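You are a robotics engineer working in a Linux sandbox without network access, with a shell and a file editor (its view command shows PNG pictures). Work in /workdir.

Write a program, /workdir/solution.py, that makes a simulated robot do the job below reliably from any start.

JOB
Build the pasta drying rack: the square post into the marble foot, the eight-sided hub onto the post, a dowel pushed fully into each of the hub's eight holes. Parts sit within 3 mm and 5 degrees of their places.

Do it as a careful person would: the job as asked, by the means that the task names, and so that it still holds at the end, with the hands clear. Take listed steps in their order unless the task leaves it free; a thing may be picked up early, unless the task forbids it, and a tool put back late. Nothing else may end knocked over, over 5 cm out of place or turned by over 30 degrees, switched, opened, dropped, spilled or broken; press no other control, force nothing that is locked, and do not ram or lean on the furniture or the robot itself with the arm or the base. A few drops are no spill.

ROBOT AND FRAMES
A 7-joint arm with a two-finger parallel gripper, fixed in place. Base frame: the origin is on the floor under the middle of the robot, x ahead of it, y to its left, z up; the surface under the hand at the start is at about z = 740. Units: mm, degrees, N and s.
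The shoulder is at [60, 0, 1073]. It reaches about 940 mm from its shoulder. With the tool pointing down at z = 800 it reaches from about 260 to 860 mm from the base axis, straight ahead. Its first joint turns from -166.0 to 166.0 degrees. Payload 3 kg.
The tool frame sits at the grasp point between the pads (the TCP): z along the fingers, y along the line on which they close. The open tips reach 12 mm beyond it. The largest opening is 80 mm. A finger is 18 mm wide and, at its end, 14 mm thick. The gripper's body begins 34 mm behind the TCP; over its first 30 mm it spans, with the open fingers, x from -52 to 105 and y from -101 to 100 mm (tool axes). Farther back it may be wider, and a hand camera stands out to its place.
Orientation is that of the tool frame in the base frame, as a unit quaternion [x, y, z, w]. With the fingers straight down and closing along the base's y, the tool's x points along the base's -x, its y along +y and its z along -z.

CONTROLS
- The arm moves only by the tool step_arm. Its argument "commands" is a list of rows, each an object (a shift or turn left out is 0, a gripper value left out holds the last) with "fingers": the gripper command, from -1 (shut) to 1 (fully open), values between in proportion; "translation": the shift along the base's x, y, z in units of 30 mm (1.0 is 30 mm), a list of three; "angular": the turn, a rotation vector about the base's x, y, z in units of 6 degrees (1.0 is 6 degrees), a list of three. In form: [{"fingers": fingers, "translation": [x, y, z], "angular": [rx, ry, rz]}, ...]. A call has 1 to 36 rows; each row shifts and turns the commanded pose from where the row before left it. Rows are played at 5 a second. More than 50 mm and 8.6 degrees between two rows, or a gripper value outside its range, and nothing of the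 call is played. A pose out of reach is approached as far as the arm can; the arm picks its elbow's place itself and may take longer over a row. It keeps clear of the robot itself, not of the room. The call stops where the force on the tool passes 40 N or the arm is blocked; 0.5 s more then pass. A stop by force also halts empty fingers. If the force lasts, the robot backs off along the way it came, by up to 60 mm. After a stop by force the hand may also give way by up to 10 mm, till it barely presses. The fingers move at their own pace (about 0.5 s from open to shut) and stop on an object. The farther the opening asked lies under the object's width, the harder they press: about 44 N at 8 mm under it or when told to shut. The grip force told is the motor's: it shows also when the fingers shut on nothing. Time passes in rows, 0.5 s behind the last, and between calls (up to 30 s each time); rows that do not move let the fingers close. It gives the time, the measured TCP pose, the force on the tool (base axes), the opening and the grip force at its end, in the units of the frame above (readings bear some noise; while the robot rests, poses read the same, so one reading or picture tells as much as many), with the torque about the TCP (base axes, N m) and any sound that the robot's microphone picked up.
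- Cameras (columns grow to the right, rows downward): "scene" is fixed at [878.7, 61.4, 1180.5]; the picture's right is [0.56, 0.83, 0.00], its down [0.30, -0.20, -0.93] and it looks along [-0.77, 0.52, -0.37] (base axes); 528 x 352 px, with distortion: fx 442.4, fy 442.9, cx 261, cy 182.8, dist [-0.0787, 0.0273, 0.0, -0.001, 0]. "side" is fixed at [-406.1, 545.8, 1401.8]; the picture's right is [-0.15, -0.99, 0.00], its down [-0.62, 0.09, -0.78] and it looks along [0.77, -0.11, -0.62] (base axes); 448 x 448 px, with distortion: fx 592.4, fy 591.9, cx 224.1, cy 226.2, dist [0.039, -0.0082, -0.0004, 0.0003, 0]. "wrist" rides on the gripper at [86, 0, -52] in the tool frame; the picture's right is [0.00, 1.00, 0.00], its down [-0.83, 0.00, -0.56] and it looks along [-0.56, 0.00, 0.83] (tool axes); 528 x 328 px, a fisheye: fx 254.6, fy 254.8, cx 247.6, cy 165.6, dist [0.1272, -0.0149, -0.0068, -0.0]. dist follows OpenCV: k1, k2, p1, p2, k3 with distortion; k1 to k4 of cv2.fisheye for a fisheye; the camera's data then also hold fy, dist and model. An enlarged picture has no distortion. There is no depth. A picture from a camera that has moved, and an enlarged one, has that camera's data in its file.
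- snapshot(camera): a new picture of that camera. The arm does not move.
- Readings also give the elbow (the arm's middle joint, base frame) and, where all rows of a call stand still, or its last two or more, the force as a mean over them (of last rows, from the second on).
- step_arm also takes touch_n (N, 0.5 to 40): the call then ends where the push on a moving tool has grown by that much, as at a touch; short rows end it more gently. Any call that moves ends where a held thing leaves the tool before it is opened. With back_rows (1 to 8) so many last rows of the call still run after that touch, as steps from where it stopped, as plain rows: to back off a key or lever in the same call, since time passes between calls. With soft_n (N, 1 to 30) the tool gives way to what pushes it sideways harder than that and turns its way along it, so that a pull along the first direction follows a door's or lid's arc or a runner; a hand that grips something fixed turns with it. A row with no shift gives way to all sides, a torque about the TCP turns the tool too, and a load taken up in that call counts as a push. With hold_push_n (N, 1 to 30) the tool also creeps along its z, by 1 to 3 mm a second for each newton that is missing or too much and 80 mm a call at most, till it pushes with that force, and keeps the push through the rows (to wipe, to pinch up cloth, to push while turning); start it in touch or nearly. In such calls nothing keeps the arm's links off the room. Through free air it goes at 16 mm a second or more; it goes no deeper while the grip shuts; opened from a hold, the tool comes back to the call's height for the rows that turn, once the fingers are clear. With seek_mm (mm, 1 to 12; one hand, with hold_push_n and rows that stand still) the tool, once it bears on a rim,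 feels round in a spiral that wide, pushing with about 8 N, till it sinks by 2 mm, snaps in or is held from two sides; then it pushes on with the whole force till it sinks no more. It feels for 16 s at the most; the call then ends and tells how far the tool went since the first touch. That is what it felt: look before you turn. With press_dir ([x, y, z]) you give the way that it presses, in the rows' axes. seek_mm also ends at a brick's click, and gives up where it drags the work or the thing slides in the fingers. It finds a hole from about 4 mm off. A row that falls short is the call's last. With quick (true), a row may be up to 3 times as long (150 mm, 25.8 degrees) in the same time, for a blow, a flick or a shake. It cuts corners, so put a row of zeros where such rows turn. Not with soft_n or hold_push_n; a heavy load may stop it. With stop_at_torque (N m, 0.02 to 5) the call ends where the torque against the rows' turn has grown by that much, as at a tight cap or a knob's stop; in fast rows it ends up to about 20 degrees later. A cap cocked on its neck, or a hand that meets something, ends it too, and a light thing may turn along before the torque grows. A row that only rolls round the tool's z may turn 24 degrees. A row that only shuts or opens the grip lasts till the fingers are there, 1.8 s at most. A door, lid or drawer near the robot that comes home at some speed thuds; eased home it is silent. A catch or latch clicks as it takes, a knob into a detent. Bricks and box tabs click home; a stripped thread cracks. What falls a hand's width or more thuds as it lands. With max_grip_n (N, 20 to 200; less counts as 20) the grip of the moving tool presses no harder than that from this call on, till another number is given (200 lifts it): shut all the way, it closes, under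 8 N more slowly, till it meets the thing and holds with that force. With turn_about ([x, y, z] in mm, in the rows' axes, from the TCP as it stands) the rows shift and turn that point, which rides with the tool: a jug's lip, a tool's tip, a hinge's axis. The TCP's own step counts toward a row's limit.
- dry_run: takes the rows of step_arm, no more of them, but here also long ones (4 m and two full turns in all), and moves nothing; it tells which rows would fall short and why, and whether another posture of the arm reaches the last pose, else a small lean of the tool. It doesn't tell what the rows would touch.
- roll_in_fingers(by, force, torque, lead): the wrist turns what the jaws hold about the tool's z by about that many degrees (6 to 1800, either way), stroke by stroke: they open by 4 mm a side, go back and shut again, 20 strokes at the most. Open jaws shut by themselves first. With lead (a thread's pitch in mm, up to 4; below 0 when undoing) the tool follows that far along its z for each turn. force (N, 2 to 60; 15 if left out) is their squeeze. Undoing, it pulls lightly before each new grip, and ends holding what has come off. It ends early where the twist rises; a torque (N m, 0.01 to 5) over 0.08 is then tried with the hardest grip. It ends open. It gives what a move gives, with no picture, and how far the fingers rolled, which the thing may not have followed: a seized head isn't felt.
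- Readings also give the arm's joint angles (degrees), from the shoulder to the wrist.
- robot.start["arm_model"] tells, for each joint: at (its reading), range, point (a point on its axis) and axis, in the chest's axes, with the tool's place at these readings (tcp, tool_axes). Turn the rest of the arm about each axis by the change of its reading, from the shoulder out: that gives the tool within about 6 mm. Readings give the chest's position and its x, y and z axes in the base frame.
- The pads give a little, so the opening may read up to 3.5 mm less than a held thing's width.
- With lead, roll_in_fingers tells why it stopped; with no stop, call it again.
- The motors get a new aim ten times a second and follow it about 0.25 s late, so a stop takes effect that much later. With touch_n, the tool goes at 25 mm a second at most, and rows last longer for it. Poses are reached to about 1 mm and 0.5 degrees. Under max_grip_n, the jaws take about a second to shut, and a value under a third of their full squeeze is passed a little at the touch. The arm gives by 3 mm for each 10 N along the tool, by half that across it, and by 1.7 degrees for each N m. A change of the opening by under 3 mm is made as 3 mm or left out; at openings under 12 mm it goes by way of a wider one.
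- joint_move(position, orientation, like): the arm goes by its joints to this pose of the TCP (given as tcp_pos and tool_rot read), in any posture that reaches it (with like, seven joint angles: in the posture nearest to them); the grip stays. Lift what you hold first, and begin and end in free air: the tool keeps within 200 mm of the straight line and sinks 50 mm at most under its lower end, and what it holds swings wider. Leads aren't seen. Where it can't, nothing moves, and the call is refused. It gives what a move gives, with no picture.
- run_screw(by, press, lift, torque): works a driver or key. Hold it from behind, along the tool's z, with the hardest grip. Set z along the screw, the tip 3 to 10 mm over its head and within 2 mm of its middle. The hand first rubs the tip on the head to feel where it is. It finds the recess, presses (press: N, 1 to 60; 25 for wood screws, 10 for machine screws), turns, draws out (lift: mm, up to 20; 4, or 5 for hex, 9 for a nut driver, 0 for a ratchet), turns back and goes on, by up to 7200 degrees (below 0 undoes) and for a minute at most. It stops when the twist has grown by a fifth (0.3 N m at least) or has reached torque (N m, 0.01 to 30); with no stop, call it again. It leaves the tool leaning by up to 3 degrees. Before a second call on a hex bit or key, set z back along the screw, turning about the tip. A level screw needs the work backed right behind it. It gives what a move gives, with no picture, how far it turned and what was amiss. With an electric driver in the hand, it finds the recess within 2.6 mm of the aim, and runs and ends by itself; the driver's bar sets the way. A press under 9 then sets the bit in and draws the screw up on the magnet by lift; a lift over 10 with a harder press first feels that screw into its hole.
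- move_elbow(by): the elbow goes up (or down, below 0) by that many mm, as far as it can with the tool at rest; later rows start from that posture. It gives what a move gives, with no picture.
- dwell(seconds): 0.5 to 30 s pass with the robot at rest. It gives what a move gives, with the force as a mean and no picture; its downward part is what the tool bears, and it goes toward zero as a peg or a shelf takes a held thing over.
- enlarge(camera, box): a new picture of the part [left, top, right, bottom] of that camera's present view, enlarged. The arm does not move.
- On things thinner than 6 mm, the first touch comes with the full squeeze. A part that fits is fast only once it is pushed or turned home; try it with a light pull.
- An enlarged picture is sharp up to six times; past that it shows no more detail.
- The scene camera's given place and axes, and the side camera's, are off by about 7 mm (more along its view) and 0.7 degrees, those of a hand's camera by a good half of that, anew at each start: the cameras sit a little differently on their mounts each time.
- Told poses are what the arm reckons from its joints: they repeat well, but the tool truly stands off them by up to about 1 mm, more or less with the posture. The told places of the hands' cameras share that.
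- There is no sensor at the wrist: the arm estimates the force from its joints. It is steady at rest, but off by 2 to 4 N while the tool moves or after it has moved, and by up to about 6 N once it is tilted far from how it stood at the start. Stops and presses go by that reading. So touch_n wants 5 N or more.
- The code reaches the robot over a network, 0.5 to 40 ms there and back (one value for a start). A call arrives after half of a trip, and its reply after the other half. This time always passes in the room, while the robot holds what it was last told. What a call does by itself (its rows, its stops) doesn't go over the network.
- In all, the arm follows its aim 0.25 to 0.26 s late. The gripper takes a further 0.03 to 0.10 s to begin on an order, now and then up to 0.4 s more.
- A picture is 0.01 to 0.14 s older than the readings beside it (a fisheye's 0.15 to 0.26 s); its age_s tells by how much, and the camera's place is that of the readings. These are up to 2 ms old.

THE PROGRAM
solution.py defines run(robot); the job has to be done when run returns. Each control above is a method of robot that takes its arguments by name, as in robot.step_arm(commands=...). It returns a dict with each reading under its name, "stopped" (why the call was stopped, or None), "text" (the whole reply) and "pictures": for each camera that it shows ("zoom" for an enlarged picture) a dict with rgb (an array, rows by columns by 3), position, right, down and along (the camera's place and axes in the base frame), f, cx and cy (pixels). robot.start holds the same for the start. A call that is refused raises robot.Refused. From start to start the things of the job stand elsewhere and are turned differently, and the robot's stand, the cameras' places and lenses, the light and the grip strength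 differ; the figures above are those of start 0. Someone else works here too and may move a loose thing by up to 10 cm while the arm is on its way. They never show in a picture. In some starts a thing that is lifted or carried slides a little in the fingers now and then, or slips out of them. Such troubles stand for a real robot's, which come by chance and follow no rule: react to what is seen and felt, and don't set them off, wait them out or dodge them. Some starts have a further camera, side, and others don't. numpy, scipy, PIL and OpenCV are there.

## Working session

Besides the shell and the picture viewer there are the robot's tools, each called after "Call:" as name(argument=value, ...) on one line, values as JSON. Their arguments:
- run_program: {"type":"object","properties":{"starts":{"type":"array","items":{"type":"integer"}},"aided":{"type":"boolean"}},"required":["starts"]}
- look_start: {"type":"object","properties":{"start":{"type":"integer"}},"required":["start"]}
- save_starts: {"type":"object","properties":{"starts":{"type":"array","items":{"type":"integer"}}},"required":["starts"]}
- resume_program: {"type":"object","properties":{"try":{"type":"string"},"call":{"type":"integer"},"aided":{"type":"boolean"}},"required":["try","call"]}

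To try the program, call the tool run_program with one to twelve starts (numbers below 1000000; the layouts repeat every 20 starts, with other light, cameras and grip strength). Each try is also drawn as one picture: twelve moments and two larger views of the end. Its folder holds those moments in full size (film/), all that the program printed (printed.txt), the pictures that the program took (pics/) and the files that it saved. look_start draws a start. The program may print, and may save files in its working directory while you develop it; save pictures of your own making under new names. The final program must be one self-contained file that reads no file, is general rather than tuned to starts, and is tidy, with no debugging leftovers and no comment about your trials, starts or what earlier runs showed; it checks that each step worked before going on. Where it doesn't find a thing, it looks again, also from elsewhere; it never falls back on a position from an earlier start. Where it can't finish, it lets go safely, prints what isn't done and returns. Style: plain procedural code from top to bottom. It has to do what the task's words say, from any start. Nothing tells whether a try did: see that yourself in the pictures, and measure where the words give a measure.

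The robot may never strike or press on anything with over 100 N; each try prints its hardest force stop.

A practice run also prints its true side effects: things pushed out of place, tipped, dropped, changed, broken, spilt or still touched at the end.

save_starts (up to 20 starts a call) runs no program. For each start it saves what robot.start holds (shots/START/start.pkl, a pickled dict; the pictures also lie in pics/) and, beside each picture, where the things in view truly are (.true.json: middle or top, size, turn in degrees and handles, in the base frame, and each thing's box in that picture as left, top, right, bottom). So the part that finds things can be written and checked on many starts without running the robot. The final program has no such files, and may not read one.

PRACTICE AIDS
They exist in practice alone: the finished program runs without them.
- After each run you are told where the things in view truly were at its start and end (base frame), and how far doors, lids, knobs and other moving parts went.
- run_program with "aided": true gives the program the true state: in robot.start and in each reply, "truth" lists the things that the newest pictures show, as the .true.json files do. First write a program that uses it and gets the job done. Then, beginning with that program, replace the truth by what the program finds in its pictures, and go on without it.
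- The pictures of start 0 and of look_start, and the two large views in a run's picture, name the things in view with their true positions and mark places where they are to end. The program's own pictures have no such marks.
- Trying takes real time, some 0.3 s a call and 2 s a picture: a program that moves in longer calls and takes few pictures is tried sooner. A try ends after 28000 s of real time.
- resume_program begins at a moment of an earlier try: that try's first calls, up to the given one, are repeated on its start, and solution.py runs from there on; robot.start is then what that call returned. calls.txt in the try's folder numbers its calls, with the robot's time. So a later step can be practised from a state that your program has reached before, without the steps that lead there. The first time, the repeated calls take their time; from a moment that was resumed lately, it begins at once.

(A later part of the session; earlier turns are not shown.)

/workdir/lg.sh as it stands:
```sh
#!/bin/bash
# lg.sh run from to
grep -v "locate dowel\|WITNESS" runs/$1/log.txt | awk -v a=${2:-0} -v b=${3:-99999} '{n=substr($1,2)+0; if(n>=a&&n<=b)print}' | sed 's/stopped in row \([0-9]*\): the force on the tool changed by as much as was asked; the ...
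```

```bash
cd /workdir; W=200 ./lg.sh 023_start17 | grep -v "pressed [0-9.]* 3 \|locate foot None\|jump" | tail -n +12 | head -90; for r in 9 12 13 15 18 16 17 19 21 23 26 28; do echo "--- $r"; W=330 ./lg.sh 023_start$r | awk '/== stand_post/{f=1} /== pick_hub/{f=0} /== survey/{f=0} f' | awk '/pressed/{c++} /in hand post/{sub(/.*roll/,"roll");print} /seat/{print "presses",c,$0;c=0}'; done
```

```text
[29 40s]   locate post [491.2 653.8 753.1] z[-0.597, 0.803, 0.0] x-142.4 moved [ 0.8 -2.7  0.4] q 0.98 d010 TRUE  post [491.0, 653.0, 752.0] yaw -53.0 tilt 90
[31 40s]   locate hub [163.8 501.3 739.9] z[-0.004, -0.0, 1.0] x0.4 moved [ 1.2 -1.1  2.9] q 0.98 d011 TRUE d hub [163.0, 501.0, 779.0] yaw 135.0 tilt 0
[50 44s] == pick_post cpu 5
[50 44s]   plan grip [490.4 653.3 762. ] z[0.084, 0.063, -0.995] x-53.4 held [0. 0. 9.] z[-1.0, 0.0, 0.0] x180.0 q [ 60.  42.  -1.  95.  -3.  38. -65.] merit 21
[58 62s]   close_in [489.9 657.1 752.1] z[-0.595, 0.804, 0.001] x-142.3 moved [-1.3  3.3 -1. ] q 0.99 d028 d029 TRUE  post [491.0, 653.0, 752.0] yaw -53.0 tilt 90
[63 70s]   grasped post miss [-0.35 -0.11  0.24] [0.14 0.02 0.31] op 23.6 F [ 0.01 -0.34 -0.44] q [ 56.  65.   1.  63.  -4.  46. -67.]
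[66 72s]   in hand post tip [-119.85   -0.      7.35] change [-0.01 -0.   -2.27] turn [-0.   -0.18 -0.01] op 23.6 q -1.00 d030 d031 roll 6 [489.  656.3 794.2] z[-0.6, 0.8, 0.003] x-141.6 TRUE  post [4
[68 78s] == stand_post cpu 7
[73 88s] !! TROUBLE the foot isn't where it was ['build', 'stand_post', 'look_at_socket', 'measure'] q 0.19 d033
[73 88s] == survey cpu 7
[86 102s]   locate foot [367.6 593.6 738.8] z[-0.005, -0.004, 1.0] x38.8 moved [ 1.  -1.8  2. ] q 0.84 d038 TRUE  foot [367.0, 592.0, 767.0] yaw -51.0 tilt 0
[89 105s]   locate hub [163.4 501.6 739.8] z[-0.004, -0.001, 1.0] x0.4 moved [ 0.6 -0.9  2.2] q 0.96 d039 TRUE d hub [163.0, 501.0, 779.0] yaw 135.0 tilt 0
[89 105s] == stand_post cpu 9
[95 117s]   locate foot [369.3 594.6 738.6] z[-0.005, -0.004, 1.0] x38.7 moved [ 1.6  1.  -0.2] q 0.90 d040 TRUE  foot [367.0, 592.0, 767.0] yaw -51.0 tilt 0
[99 122s]   in hand post tip [-119.85    0.06    7.32] change [ 0.    0.06 -0.03] turn [ 0.   -0.05 -0.03] op 23.6 q -0.98 d041 d042 roll 6 [368.9 593.4 938.1] z[0.004, -0.002, -1.0] x-51.1 TRUE  post
[104 129s]    STOPPED step_arm {'touch_n': 12} row 5 touch F [1.1, -1.6, 0.3] tcp [373.8, 588.6, 912.4]
[116 141s]   in hand post tip [-119.85    0.24    6.18] change [ 0.01  0.18 -1.14] turn [-0.   -0.55 -0.1 ] op 23.6 q -1.00 d043 d044 roll 6 [366.2 594.7 926.4] z[0.006, -0.003, -1.0] x-43.6 TRUE  pos
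[121 148s]    STOPPED step_arm {'touch_n': 12} row 6 touch F [1.3, -1.6, 1.4] tcp [371.9, 590.1, 912.3]
[133 160s]   in hand post tip [-119.85    0.27    6.13] change [ 0.    0.03 -0.04] turn [-0.   -0.01 -0.02] op 23.6 q -0.99 d045 d046 roll 6 [366.3 594.6 926.1] z[0.007, -0.005, -1.0] x-43.9 TRUE  pos
[138 166s]    STOPPED step_arm {'touch_n': 12} row 6 touch F [1.5, -1.5, 0.9] tcp [375.3, 590.5, 912.4]
[150 178s]   in hand post tip [-119.83    0.41    5.06] change [ 0.02  0.14 -1.08] turn [-0.   -0.51 -0.07] op 23.6 q -0.99 d047 d048 roll 6 [368.4 597.2 927.2] z[0.006, -0.005, -1.0] x-43.6 TRUE  pos
[156 193s]   pressed 14.6 20 [367.  592.9 863.6] z[0.005, 0.008, -1.0] x-51.3 [ 1.62 -3.97 13.07]
[158 196s]   seat True left -1.0 F [ 1.74 -0.95  1.17]
[161 200s]   locate foot with the post [368.7 592.9 740.7] z[-0.003, -0.001, 1.0] x38.6 moved [-0.6 -1.8  2.1] q 0.85 d049 TRUE  foot [367.0, 592.0, 767.0] yaw -51.0 tilt 0
[161 200s] == pick_hub cpu 10
[168 211s]   locate hub [163.8 502.1 740.5] z[0.001, 0.005, 1.0] x0.4 moved [0.5 0.5 0.7] q 0.92 d050 TRUE d hub [163.0, 501.0, 779.0] yaw 135.0 tilt 0
[173 219s]   grasped hub miss [-0.08 -0.03 -0.56] [ 0.01  0.05 -0.09] op 25.4 F [ 1.09 -0.51  0.55] q [ 78.  22.  -0. 144.  -6.  -5.   5.]
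[175 222s]   in hand hub tip [21.02  0.3  64.21] change [-0.38  0.32 -0.79] turn [-0.35 -0.17  0.45] op 25.4 q 0.80 d051
[175 222s]   collar [(0.0), (0.0)] d052
[175 222s] == mount_hub cpu 10
[182 232s]   post top [367.16 592.6  987.93] [367.  592.3 867.9] z[-0.002, -0.003, -1.0] x38.9 q 0.72 d053 d054 TRUE  post [367.0, 592.0, 866.0] yaw 129.0 tilt 0
[184 235s]   in hand hub tip [20.72  0.08 64.13] change [-0.3  -0.22 -0.08] turn [ 0.32 -0.28  0.28] op 25.4 q 0.75 d055
[189 242s]    STOPPED step_arm {'touch_n': 12} row 7 touch F [-0.3, -0.7, 0.3] tcp [366.7, 593.1, 1054.9]
[197 251s]   in hand hub tip [20.87  0.26 64.33] change [0.15 0.18 0.2 ] turn [-0.14  0.31  0.27] op 25.4 q 0.74 d056
[202 257s]    STOPPED step_arm {'touch_n': 12} row 7 touch F [0.2, -1.1, 0.6] tcp [365.1, 595.6, 1054.8]
[210 266s]   in hand hub tip [21.09  0.04 64.13] change [ 0.22 -0.22 -0.2 ] turn [ 0.29  0.39 -0.11] op 25.4 q 0.80 d057
[215 272s]    STOPPED step_arm {'touch_n': 12} row 6 touch F [0.9, -0.7, 0.4] tcp [364.9, 590.8, 1054.9]
[223 281s]   in hand hub tip [21.28  0.06 64.08] change [ 0.18  0.03 -0.05] turn [-0.04  0.17  0.03] op 25.4 q 0.74 d058
[228 288s]    STOPPED step_arm {'touch_n': 12} row 7 touch F [-0.4, -0.4, 0.5] tcp [368.5, 594.8, 1055.1]
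[236 296s]   in hand hub tip [21.68  0.09 63.9 ] change [ 0.4   0.02 -0.18] turn [-0.14  0.05  0.17] op 25.4 q 0.80 d059
[241 303s]    STOPPED step_arm {'touch_n': 12} row 6 touch F [1.1, -1.0, 1.1] tcp [368.3, 591.4, 1054.9]
[249 311s]   in hand hub tip [21.8   0.02 63.81] change [ 0.12 -0.07 -0.09] turn [ 0.16  0.3  -0.17] op 25.4 q 0.86 d060
[254 318s]    STOPPED step_arm {'touch_n': 12} row 6 touch F [0.4, 0.3, 0.1] tcp [363.7, 593.0, 1054.8]
[262 326s]   in hand hub tip [21.93 -0.02 63.77] change [ 0.13 -0.03 -0.03] turn [-0.04 -0.08  0.13] op 25.4 q 0.81 d061
[267 333s]    STOPPED step_arm {'touch_n': 12} row 6 touch F [1.3, -0.1, 0.7] tcp [367.4, 597.1, 1054.9]
[275 342s]   in hand hub tip [21.89 -0.32 63.61] change [-0.04 -0.3  -0.16] turn [ 0.38  0.09 -0.11] op 25.4 q 0.77 d062
[280 348s]    STOPPED step_arm {'touch_n': 12} row 6 touch F [-0.4, 0.2, -0.1] tcp [366.7, 589.9, 1055.0]
[288 357s]   in hand hub tip [22.14  0.06 63.67] change [0.25 0.38 0.06] turn [-0.44  0.17  0.07] op 25.4 q 0.78 d063
[293 363s]    STOPPED step_arm {'touch_n': 12} row 6 touch F [0.5, -0.7, -0.1] tcp [370.5, 592.6, 1054.8]
[301 372s]   in hand hub tip [21.88 -0.37 63.54] change [-0.26 -0.43 -0.13] turn [ 0.55 -0.27 -0.09] op 25.4 q 0.75 d064
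[306 378s]    STOPPED step_arm {'touch_n': 12} row 6 touch F [1.2, -0.2, 1.8] tcp [364.3, 597.1, 1054.7]
[314 387s]   in hand hub tip [22.18 -0.08 63.6 ] change [0.3  0.29 0.06] turn [-0.44  0.28  0.12] op 25.4 q 0.81 d065
[319 394s]    STOPPED step_arm {'touch_n': 12} row 6 touch F [1.5, -0.3, 0.5] tcp [363.0, 590.4, 1054.6]
[327 402s]   in hand hub tip [21.57 -0.35 63.61] change [-0.61 -0.27  0.01] turn [ 0.43 -0.43 -0.12] op 25.4 q 0.80 d066
[332 409s]    STOPPED step_arm {'touch_n': 12} row 6 touch F [-0.2, 0.2, -0.2] tcp [370.9, 595.8, 1054.6]
[340 418s]   in hand hub tip [21.79 -0.43 63.52] change [ 0.22 -0.08 -0.09] turn [ 0.06  0.14 -0.05] op 25.4 q 0.80 d067
[345 424s]    STOPPED step_arm {'touch_n': 12} row 6 touch F [0.9, -1.5, 0.2] tcp [370.7, 589.2, 1054.6]
[352 433s]   seat False left 39.3 F [ 1.85  0.08 -1.31]
[353 435s] !! TROUBLE the hub didn't go onto the post ['_run_module_as_main', '_run_code', 'build', 'mount_hub'] q 0.80 d068
[353 435s] == survey cpu 12
[358 445s]   locate foot with the post [267.4 606.8 740.3] z[0.001, 0.004, 1.0] x74.6 moved [-2.8 -0.3 -0.1] q 0.67 d069 TRUE  foot [367.0, 592.0, 767.0] yaw -51.0 tilt 0
[358 445s] == mount_hub cpu 13
[364 455s] !! TROUBLE the post isn't where it was ['build', 'mount_hub', 'look_at_post_top'] q 0.10 d070 d071
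[364 455s] == survey cpu 13
--- 9
roll 15 [384.9 641.8 934.4] z[0.045, 0.026, -0.999] x-134.7 TRUE  post [385.0, 641.0, 933.0] yaw 45.0 tilt 3
roll 15 [384.9 641.8 934.5] z[0.045, 0.026, -0.999] x-134.4 TRUE  post [385.0, 641.0, 933.0] yaw 45.0 tilt 3
presses 5 [131 171s]   seat True left 3.6 F [-2.01  0.97 -2.52]
--- 12
roll 9 [262.2 664.8 937.2] z[-0.001, -0.008, -1.0] x-152.9 TRUE  post [262.0, 664.0, 936.0] yaw 26.0 tilt 0
presses 4 [102 127s]   seat True left 3.8 F [ 1.64 -2.56 -4.23]
--- 13
roll 12 [388.4 642.4 940.3] z[-0.002, 0.001, -1.0] x-39.4 TRUE  post [389.0, 642.0, 939.0] yaw 134.0 tilt 0
roll 12 [387.4 642.6 926.8] z[0.021, -0.006, -1.0] x-25.8 TRUE  post [387.0, 642.0, 925.0] yaw 150.0 tilt 1
roll 12 [385.7 642.5 927.5] z[0.021, -0.012, -1.0] x-25.9 TRUE  post [386.0, 643.0, 926.0] yaw 151.0 tilt 1
roll 12 [388.4 644.2 927.2] z[0.015, -0.008, -1.0] x-25.9 TRUE  post [388.0, 644.0, 925.0] yaw 152.0 tilt 1
presses 46 [152 196s]   seat True left 1.4 F [ 0.22  6.75 -4.23]
--- 15
roll 15 [340.  675.6 937.4] z[-0.021, -0.016, -1.0] x-124.7 TRUE  post [338.0, 674.0, 937.0] yaw 54.0 tilt 2
presses 1 [79 113s]   seat True left 2.2 F [ 3.    0.17 -2.86]
--- 18
roll 12 [353.4 680.9 938.5] z[0.003, 0.004, -1.0] x-49.8 TRUE  post [354.0, 681.0, 940.0] yaw 127.0 tilt 0
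presses 7 [80 118s]   seat True left 9.3 F [-4.31 -2.53 -0.19]
--- 16
roll -3 [258.2 593.7 938.7] z[-0.001, 0.002, -1.0] x-25.1 TRUE  post [260.0, 594.0, 940.0] yaw 157.0 tilt 180
presses 6 [82 116s]   seat True left 2.4 F [-1.82 -2.65  3.81]
--- 17
roll 6 [368.9 593.4 938.1] z[0.004, -0.002, -1.0] x-51.1 TRUE  post [369.0, 593.0, 940.0] yaw 129.0 tilt 0
roll 6 [366.2 594.7 926.4] z[0.006, -0.003, -1.0] x-43.6 TRUE  post [366.0, 594.0, 929.0] yaw 136.0 tilt 0
roll 6 [366.3 594.6 926.1] z[0.007, -0.005, -1.0] x-43.9 TRUE  post [367.0, 594.0, 929.0] yaw 136.0 tilt 0
roll 6 [368.4 597.2 927.2] z[0.006, -0.005, -1.0] x-43.6 TRUE  post [369.0, 597.0, 930.0] yaw 136.0 tilt 0
presses 28 [158 196s]   seat True left -1.0 F [ 1.74 -0.95  1.17]
--- 19
roll -12 [411.6 609.4 939.5] z[0.001, -0.0, -1.0] x-48.3 TRUE  post [412.0, 608.0, 939.0] yaw 138.0 tilt 180
presses 6 [85 122s]   seat True left 1.4 F [-1.7   0.82  3.69]
--- 21
roll 12 [453.5 577.7 935.9] z[0.002, 0.001, -1.0] x-47.5 TRUE  post [455.0, 578.0, 936.0] yaw 129.0 tilt 0
presses 6 [89 122s]   seat True left 2.3 F [ 1.41 -2.04  1.96]
--- 23
roll -6 [258.8 627.4 938.2] z[0.001, -0.006, -1.0] x-143.7 TRUE  post [259.0, 627.0, 938.0] yaw 37.0 tilt 180
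presses 1 [86 120s]   seat True left 2.0 F [-1.05  1.45 -2.15]
--- 26
roll 6 [370.5 543.2 936.7] z[0.003, -0.004, -1.0] x-50.5 TRUE  post [369.0, 542.0, 937.0] yaw 131.0 tilt 0
roll 6 [371.5 543.1 923.9] z[0.006, -0.007, -1.0] x-53.0 TRUE  post [370.0, 542.0, 924.0] yaw 128.0 tilt 0
roll 6 [368.8 543.7 925.6] z[-0.002, 0.001, -1.0] x-43.1 TRUE  post [368.0, 543.0, 926.0] yaw 137.0 tilt 0
roll 6 [372.3 545.  926.3] z[0.0, -0.007, -1.0] x-43.0 TRUE  post [371.0, 544.0, 927.0] yaw 137.0 tilt 0
presses 23 [130 165s]   seat True left 1.2 F [2.39 1.37 3.78]
--- 28
roll -0 [323.6 492.7 938.9] z[0.004, -0.002, -1.0] x-38.1 TRUE  post [324.0, 492.0, 946.0] yaw 142.0 tilt 180
roll -0 [323.3 493.7 930.4] z[-0.001, -0.007, -1.0] x-36.3 TRUE  post [324.0, 493.0, 932.0] yaw 143.0 tilt 180
roll -0 [321.2 494.3 927.2] z[0.003, 0.001, -1.0] x-41.0 TRUE  post [322.0, 494.0, 927.0] yaw 139.0 tilt 180
roll -0 [324.3 494.4 924. ] z[-0.001, 0.001, -1.0] x-40.8 TRUE  post [325.0, 494.0, 926.0] yaw 139.0 tilt 180
presses 15 [116 154s]   seat True left 0.6 F [ 2.38 -1.33 -1.43]
```

```bash
cd /workdir; ls; wc -l src/*.py; cat src/10_head.py src/20_arm.py
```

```text
__pycache__
base.py
dbg.py
ed.py
exp1.py
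exp2.py
exp3.py
exp4.py
exp5.py
exp6.py
exp7.py
expj.py
feas.py
geo1.py
hand.py
lg.sh
lib.py
mk.sh
mont.py
off.py
old
pics
rect.py
runs
shots
solution.py
src
start0
t1.py
t10.py
t11.py
t12.py
t13.py
t14.py
t15.py
t16.py
t17.py
t18.py
t2.py
t3.py
t4.py
t5.py
t6.py
t7.py
t8.py
t9.py
tab.py
tdet.py
tmp
  170 src/10_head.py
  236 src/20_arm.py
  412 src/30_vision.py
  160 src/35_room.py
  140 src/40_find.py
  141 src/45_grip.py
  107 src/50_post.py
   92 src/60_hub.py
  191 src/70_dowels.py
  100 src/80_run.py
 1749 total
"""Builds the pasta drying rack: the post into the foot, the hub onto the post, eight dowels into the hub.

The hand camera finds every part and measures it by fitting its edges. Poses are 4 x 4 matrices in the
base frame; lengths are in mm and angles in degrees.
"""
from copy import copy
from itertools import product
from types import SimpleNamespace

import cv2
import numpy as np
from scipy.optimize import least_squares
from scipy.spatial.transform import Rotation

X, Y, Z = np.eye(3)
TABLE = 740.0

# The parts. Foot and hub have their origin in the middle of their underside; post and dowel have it in
# their middle and lie along their z.
FOOT_RADIUS, MARBLE_TOP, COLLAR_TOP = 80.0, 30.0, 55.0
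COLLAR_HALF, SOCKET_HALF, SOCKET_DEPTH = 21.0, 12.2, 49.0
POST_HALF, POST_LENGTH = 12.0, 240.0
HUB_HALF, HUB_UNDERSIDE, HUB_TOP, HUB_SOCKET = 40.0, 28.0, 52.0, 28.0
HOLE_HEIGHT, HOLE_RADIUS, HOLE_DEPTH = 40.0, 6.15, 22.0
KNOB_RADIUS, KNOB_TOP = 13.0, 78.0
DOWEL_RADIUS, DOWEL_LENGTH, DOWEL_ON_REST = 6.0, 160.0, 18.0
POST_TOP = COLLAR_TOP - SOCKET_DEPTH + POST_LENGTH
HUB_ON_POST = POST_TOP - HUB_SOCKET

# The arm: from shoulder to wrist when stretched, and where the wrist lies from the TCP.
ARM_LENGTH, WRIST_BEHIND, WRIST_ASIDE = 719.4, 207.2, 88.0

# The hand as boxes in the tool frame, each by two corners, and one finger from its pad's face.
HAND = np.array([[[-20, -97, -44], [20, 97, -34]], [[-24, -103, -80], [24, 103, -42]],
                 [[-31, -92, -107], [31, 92, -70]], [[-88, -46, -150], [88, 46, -107]],
                 [[-53, -17, -84], [-30, 17, -46]], [[20, -10, -107], [85, 10, -62]],
                 [[75, -14, -84], [99, 14, -48]], [[99, -14, -78], [111, 14, -56]]], float)
FINGER = np.array([[[-9, 0, -10], [9, 14, 12]], [[-10, 9, -22], [10, 20, -6]], [[-11, 13, -35], [11, 27, -22]]], float)

# With the TCP this high above the table, the hand swings clear over the finished rack.
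FREE_HEIGHT = 400.0


class Trouble(Exception):
    """A step that can't be finished."""


# ---------------------------------------------------------------- geometry

def unit(v):
    v = np.asarray(v, float)
    return v / np.maximum(np.linalg.norm(v, axis=-1, keepdims=True), 1e-12)


def level(v):
    """The level direction of a vector."""
    return unit([v[0], v[1], 0.0])


def heading(angle):
    return np.array([np.cos(np.radians(angle)), np.sin(np.radians(angle)), 0.0])


def azimuth(v):
    return np.degrees(np.arctan2(v[1], v[0]))


def wrap(angle, period=360.0):
    return (angle + period / 2) % period - period / 2


def angle_between(a, b):
    return np.degrees(np.arccos(np.clip(unit(a) @ unit(b), -1, 1)))


def turn(rotvec):
    return Rotation.from_rotvec(np.array(rotvec, float), degrees=True).as_matrix()


def rotvec(R):
    return Rotation.from_matrix(R).as_rotvec(degrees=True)


def axes(z, x):
    """The rotation with this z axis, and an x axis as near to the given one as can be."""
    z = unit(z)
    x = unit(x - z * (x @ z))
    return np.column_stack([x, np.cross(z, x), z])


def pose(p=(0, 0, 0), R=None):
    T = np.eye(4)
    T[:3, 3] = p
    if R is not None:
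        T[:3, :3] = R
    return T


def upright(p, yaw):
    return pose(p, turn(Z * yaw))


def inverse(T):
    return pose(-T[:3, :3].T @ T[:3, 3], T[:3, :3].T)


def place(T, points):
    return np.asarray(points, float) @ T[:3, :3].T + T[:3, 3]


def shifted(T, d):
    return pose(T[:3, 3] + d, T[:3, :3])


def turned(T, by, about):
    R = turn(by)
    return pose(about + R @ (T[:3, 3] - about), R @ T[:3, :3])


def difference(A, B):
    """The shift and the turn that lead from pose A to pose B."""
    return B[:3, 3] - A[:3, 3], rotvec(B[:3, :3] @ A[:3, :3].T)


def blend(A, B, t):
    d, w = difference(A, B)
    return pose(A[:3, 3] + t * d, turn(t * w) @ A[:3, :3])


def distance_to_segment(points, a, b):
    t = np.clip((points - a) @ (b - a) / max((b - a) @ (b - a), 1e-9), 0, 1)
    return np.linalg.norm(points - a - t[..., None] * (b - a), axis=-1)


def ends(T, length):
    return place(T, [-Z * length / 2, Z * length / 2])


def apart(A, B):
    return np.linalg.norm(A[:3, 3] - B[:3, 3])


def backed(T, distance):
    return T @ pose(-Z * distance)


def in_socket(foot, quarter=0):
    """The pose of the post standing in the foot; its z points down."""
    return foot @ pose(Z * (POST_TOP - POST_LENGTH / 2), axes(-Z, heading(90 * quarter)))


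def on_post(post, quarter=0):
    """The pose of the hub sitting on the standing post."""
    return upright(ends(post, POST_LENGTH)[0] - Z * HUB_SOCKET, azimuth(post[:3, 0]) + 90 * quarter)


def in_hole(hub, hole, depth=HOLE_DEPTH, roll=0.0):
    """The pose of a dowel that is so deep in this hole; its z points outward, and its x up but for the roll."""
    out = heading(45 * hole)
    return hub @ pose(Z * HOLE_HEIGHT + out * (HUB_HALF - depth + DOWEL_LENGTH / 2), axes(out, Z) @ turn(Z * roll))


def mouth_of(hub, hole):
    return place(hub, Z * HOLE_HEIGHT + heading(45 * hole) * HUB_HALF)


def depth_in(hub, hole, dowel):
    return HUB_HALF - place(inverse(hub) @ dowel, -Z * DOWEL_LENGTH / 2) @ heading(45 * hole)


# ---------------------------------------------------------------- the arm's joints

def chain(arm, joints):
    """The tool's pose at these joint angles, with a point on each joint's axis and that axis."""
    T, points, directions = np.eye(4), [], []
    for point, axis, change in zip(arm.points, arm.axes, np.radians(joints - arm.zero)):
        points.append(T[:3, :3] @ point + T[:3, 3])
        directions.append(T[:3, :3] @ axis)
        R = cv2.Rodrigues(axis * change)[0]
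        T = T @ pose(point - R @ point, R)
    return T @ arm.tool, np.array(points), np.array(directions)


def toward_robot(arm, T):
    return level(arm.points[0] - T[:3, 3])


def distance_out(arm, T):
    return np.linalg.norm((T[:3, 3] - arm.points[0])[:2])


def stretch_left(arm, T):
    """By how much the arm could still be stretched at this pose."""
    to_shoulder = arm.points[0] - place(T, -Z * WRIST_BEHIND)
    along = to_shoulder @ T[:3, 2]
    return ARM_LENGTH - np.hypot(np.linalg.norm(to_shoulder - along * T[:3, 2]) - WRIST_ASIDE, along)


def joint_room(arm, joints):
    return np.minimum(joints - arm.range[:, 0], arm.range[:, 1] - joints).min()


def solve(arm, T, seed):
    """Joint angles near the seed that reach the pose with the elbow up, or None."""
    if stretch_left(arm, T) < 0:
        return None
    joints = np.array(seed, float)
    low, high = arm.range[:, 0] + 3, arm.range[:, 1] - 3
    low[3] = max(low[3], 28)
    for count in range(40):
        now, points, directions = chain(arm, joints)
        d, w = difference(now, T)
        if count > 5 and np.linalg.norm(d) < 0.5 and np.linalg.norm(w) < 0.2:
            return joints
        J = np.vstack([np.cross(directions, now[:3, 3] - points).T / 300, directions.T])
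        wish = np.maximum(low + 15 - joints, 0) - np.maximum(joints - high + 15, 0)
        wish[2] -= 0.2 * joints[2]
        free = np.ones(7)
        for _ in range(2):
            pinv = (J * free).T @ np.linalg.inv(J * free @ J.T + 3e-4 * np.eye(6))
            step = pinv @ np.r_[np.degrees(d / 300), w] + (count < 5) * (np.eye(7) - pinv @ J) @ (wish * free)
            free = free * ((joints > low) | (step > 0)) * ((joints < high) | (step < 0))
        joints = np.clip(joints + step * min(1, 20 / max(abs(step).max(), 1e-9)), low, high)
    return None


def postures(arm, T):
    """The different postures that reach the pose."""
    side = azimuth(place(T, -Z * WRIST_BEHIND) - arm.points[0])
    found = []
    for wrist in (0,) if T[2, 2] < -0.6 else (0, 75, -75, 135, -135):
        seed = np.array([side, 20, 0, 100, wrist, 55, 0.0])
        now = chain(arm, seed)[0]
        aligned = turn(unit(np.cross(now[:3, 2], T[:3, 2])) * angle_between(now[:3, 2], T[:3, 2])) @ now[:3, 0]
        for roll in -azimuth(T[:3, :3].T @ aligned) + np.array([0, -360, 360]):
            if arm.range[6, 0] - 45 < roll < arm.range[6, 1] + 45:
                joints = solve(arm, T, np.r_[seed[:6], roll])
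                if joints is not None and all(abs(joints - other).max() > 25 for other in found):
                    found.append(joints)
    return found


# ---------------------------------------------------------------- moving

def connect(robot):
    """All that the program keeps in mind about the robot."""
    start, model = robot.start, robot.start["arm_model"]
    chest = pose(start["chest position"], np.array(start["chest axes"]).T)
    arm = SimpleNamespace(
        robot=robot, zero=np.array(model["at"]), range=np.array(model["range"]),
        points=place(chest, model["point"]), axes=unit(np.array(model["axis"]) @ chest[:3, :3].T),
        tool=chest @ pose(model["tcp"], axes(model["tool_axes"][2], np.array(model["tool_axes"][0]))),
        lens=make_view(start["pictures"]["wrist"]), mount_error=np.eye(4), calibrated=False, load=None)
    note(arm, start)
    arm.aim = arm.tcp
    arm.mount = inverse(arm.tcp) @ arm.lens.told
    return arm


def note(arm, reply):
    """Takes in a call's readings. Gives why the call was stopped, or None."""
    arm.tcp = pose(reply["tcp_pos"], Rotation.from_quat(reply["tool_rot"]).as_matrix())
    arm.joints = np.array(reply["joint angles"])
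    arm.force = np.array(reply.get("mean force") or reply["wrist_force"])
    arm.opening = reply["opening"]
    if reply.get("stopped"):
        arm.aim = arm.tcp
    if arm.load and arm.opening < arm.load.part.width - 5:
        lost, arm.load, arm.aim = arm.load, None, arm.tcp
        raise Trouble(f"the {lost.part.name} slipped out of the fingers")
    return reply.get("stopped")


def straight(A, B, step=40.0):
    d, w = difference(A, B)
    count = int(max(1, np.ceil(np.linalg.norm(d) / step), np.ceil(np.linalg.norm(w) / min(8.0, step / 2))))
    return [blend(A, B, (i + 1) / count) for i in range(count)]


def glide(arm, T, step=30.0, **options):
    """Moves straight to the pose, by step mm a row, and comes to rest. Gives why it was stopped, or None."""
    path = straight(arm.aim, T, step) + [T, T]
    for first in range(0, len(path), 36):
        rows = []
        for P in path[first:first + 36]:
            d, w = difference(arm.aim, P)
            rows.append({"translation": (d / 30).round(7).tolist(), "angular": (w / 6).round(7).tolist()})
            arm.aim = P
        stopped = note(arm, arm.robot.step_arm(commands=rows, **options))
        if stopped:
            return stopped
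    return None


def move(arm, T, step=30.0, **options):
    """Glides through free air, and checks that the hand gets there."""
    stopped = glide(arm, T, step, **options)
    if stopped or apart(arm.tcp, T) > 8:
        arm.aim = arm.tcp
        raise Trouble(f"the hand didn't get where it should ({stopped})")


def steer(arm, wanted, step=3.0):
    """Goes through poses that lie close together, taking half of the miss at each off on the way to the next."""
    was = arm.aim
    for T in wanted:
        move(arm, T @ inverse(was) @ blend(arm.aim, was @ inverse(arm.tcp) @ arm.aim, 0.5), step)
        was = T


def jump(arm, T, joints, halvings=2):
    """Goes by the joints to a pose in free air; if that is refused, by way of the posture halfway there."""
    try:
        reply = arm.robot.joint_move(
            position=T[:3, 3].tolist(), orientation=Rotation.from_matrix(T[:3, :3]).as_quat().tolist(),
            like=joints.tolist())
    except arm.robot.Refused as refusal:
        if not halvings:
            raise Trouble(f"the arm can't swing there ({refusal})")
        halfway = (arm.joints + joints) / 2
        via = chain(arm, halfway)[0]
        jump(arm, shifted(via, Z * max(T[2, 3] - via[2, 3], 0)), halfway, halvings - 1)
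        return jump(arm, T, joints, halvings - 1)
    stopped = note(arm, reply)
    arm.aim = arm.tcp
    if stopped:
        raise Trouble(f"the arm was stopped on its way ({stopped})")


def press_down(arm, force, rows, goal=None):
    """Presses down with the force (N) for so many rows. In the first two the hand turns and shifts to the goal."""
    d, w = difference(arm.tcp, arm.tcp if goal is None else goal)
    half = {"translation": (d * [1, 1, 0] / 60).tolist(), "angular": (w / 12).tolist()}
    note(arm, arm.robot.step_arm(commands=[half] * 2 + [{}] * (rows - 2), hold_push_n=float(np.clip(force, 1, 30)),
                                 press_dir=[0, 0, -1]))
    arm.aim = arm.tcp


def ease_off(arm, free):
    """Raises the hand's aim till the upward force is back near the free one (N)."""
    for _ in range(8):
        if arm.force[2] - free < 3:
            break
        glide(arm, shifted(arm.aim, Z * np.clip(0.3 * (arm.force[2] - free), 1.5, 6)), 3)
    arm.aim = arm.tcp


def set_fingers(arm, opening):
    held, arm.load = arm.load, None
    note(arm, arm.robot.step_arm(commands=[{"fingers": opening / 40 - 1}, {}, {}]))
    if held:
        arm.aim = arm.tcp


# ---------------------------------------------------------------- the hand camera

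def finger_boxes(opening):
    finger = FINGER + Y * opening / 2
    return np.sort(np.concatenate([finger, finger * [1, -1, 1]]), axis=1)


def from_hand(arm, view, tcp):
    """The view as the camera has it with the hand at this pose, past the fingers and what they hold."""
    view = copy(view)
    view.tcp, view.camera = tcp, tcp @ arm.mount @ arm.mount_error
    view.boxes = finger_boxes(arm.opening) + [[-1, 0, -1], [1, 0, 1]]
    if arm.load:
        view.beads = beads_at(arm.load.part, tcp @ arm.load.held) + [0, 0, 0, 1.5]
    return view


def hand_view(arm, picture):
    view = make_view(picture)
    return from_hand(arm, view, view.told @ inverse(arm.mount))


def wide_view(arm):
    return hand_view(arm, arm.robot.snapshot(camera="wrist")["pictures"]["wrist"])


def close_view(arm, points, border):
    """An enlarged picture of these points with a border (mm) round them, or None if they are out of view."""
    lens = from_hand(arm, arm.lens, arm.tcp)
    pixels = project(lens, points)
    pad = border * lens.focal[0] / np.linalg.norm(points - lens.camera[:3, 3], axis=1)[:, None]
    wide = np.linalg.norm((pixels - lens.centre) / lens.focal, axis=1) < 0.95
    if not (wide & in_picture(lens, pixels, 0)).any():
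        return None
    low, high = (pixels - pad)[wide].min(0), (pixels + pad)[wide].max(0)
    middle, half = (low + high) / 2, np.maximum((high - low) / 2, 20)
    box = np.r_[np.maximum(middle - half, 0), np.minimum(middle + half, lens.size)]
    picture = arm.robot.enlarge(camera="wrist", box=[int(round(b)) for b in box])["pictures"]["zoom"]
    return hand_view(arm, picture)


def looking_at(arm, spot, R, distance, raised=0.0):
    """The pose with rotation R at which the camera has the spot before it, so many degrees above its axis."""
    ray = R @ arm.mount[:3, :3] @ turn(X * raised) @ Z
    return pose(spot - ray * distance - R @ arm.mount[:3, 3], R)


def hanging(camera_side, tilt=0.0, roll=0.0):
    """The hand pointing down with its camera on the given side; tilt turns the fingers away from the camera."""
    return axes(-Z, heading(camera_side)) @ turn(-Y * tilt) @ turn(X * roll)
```

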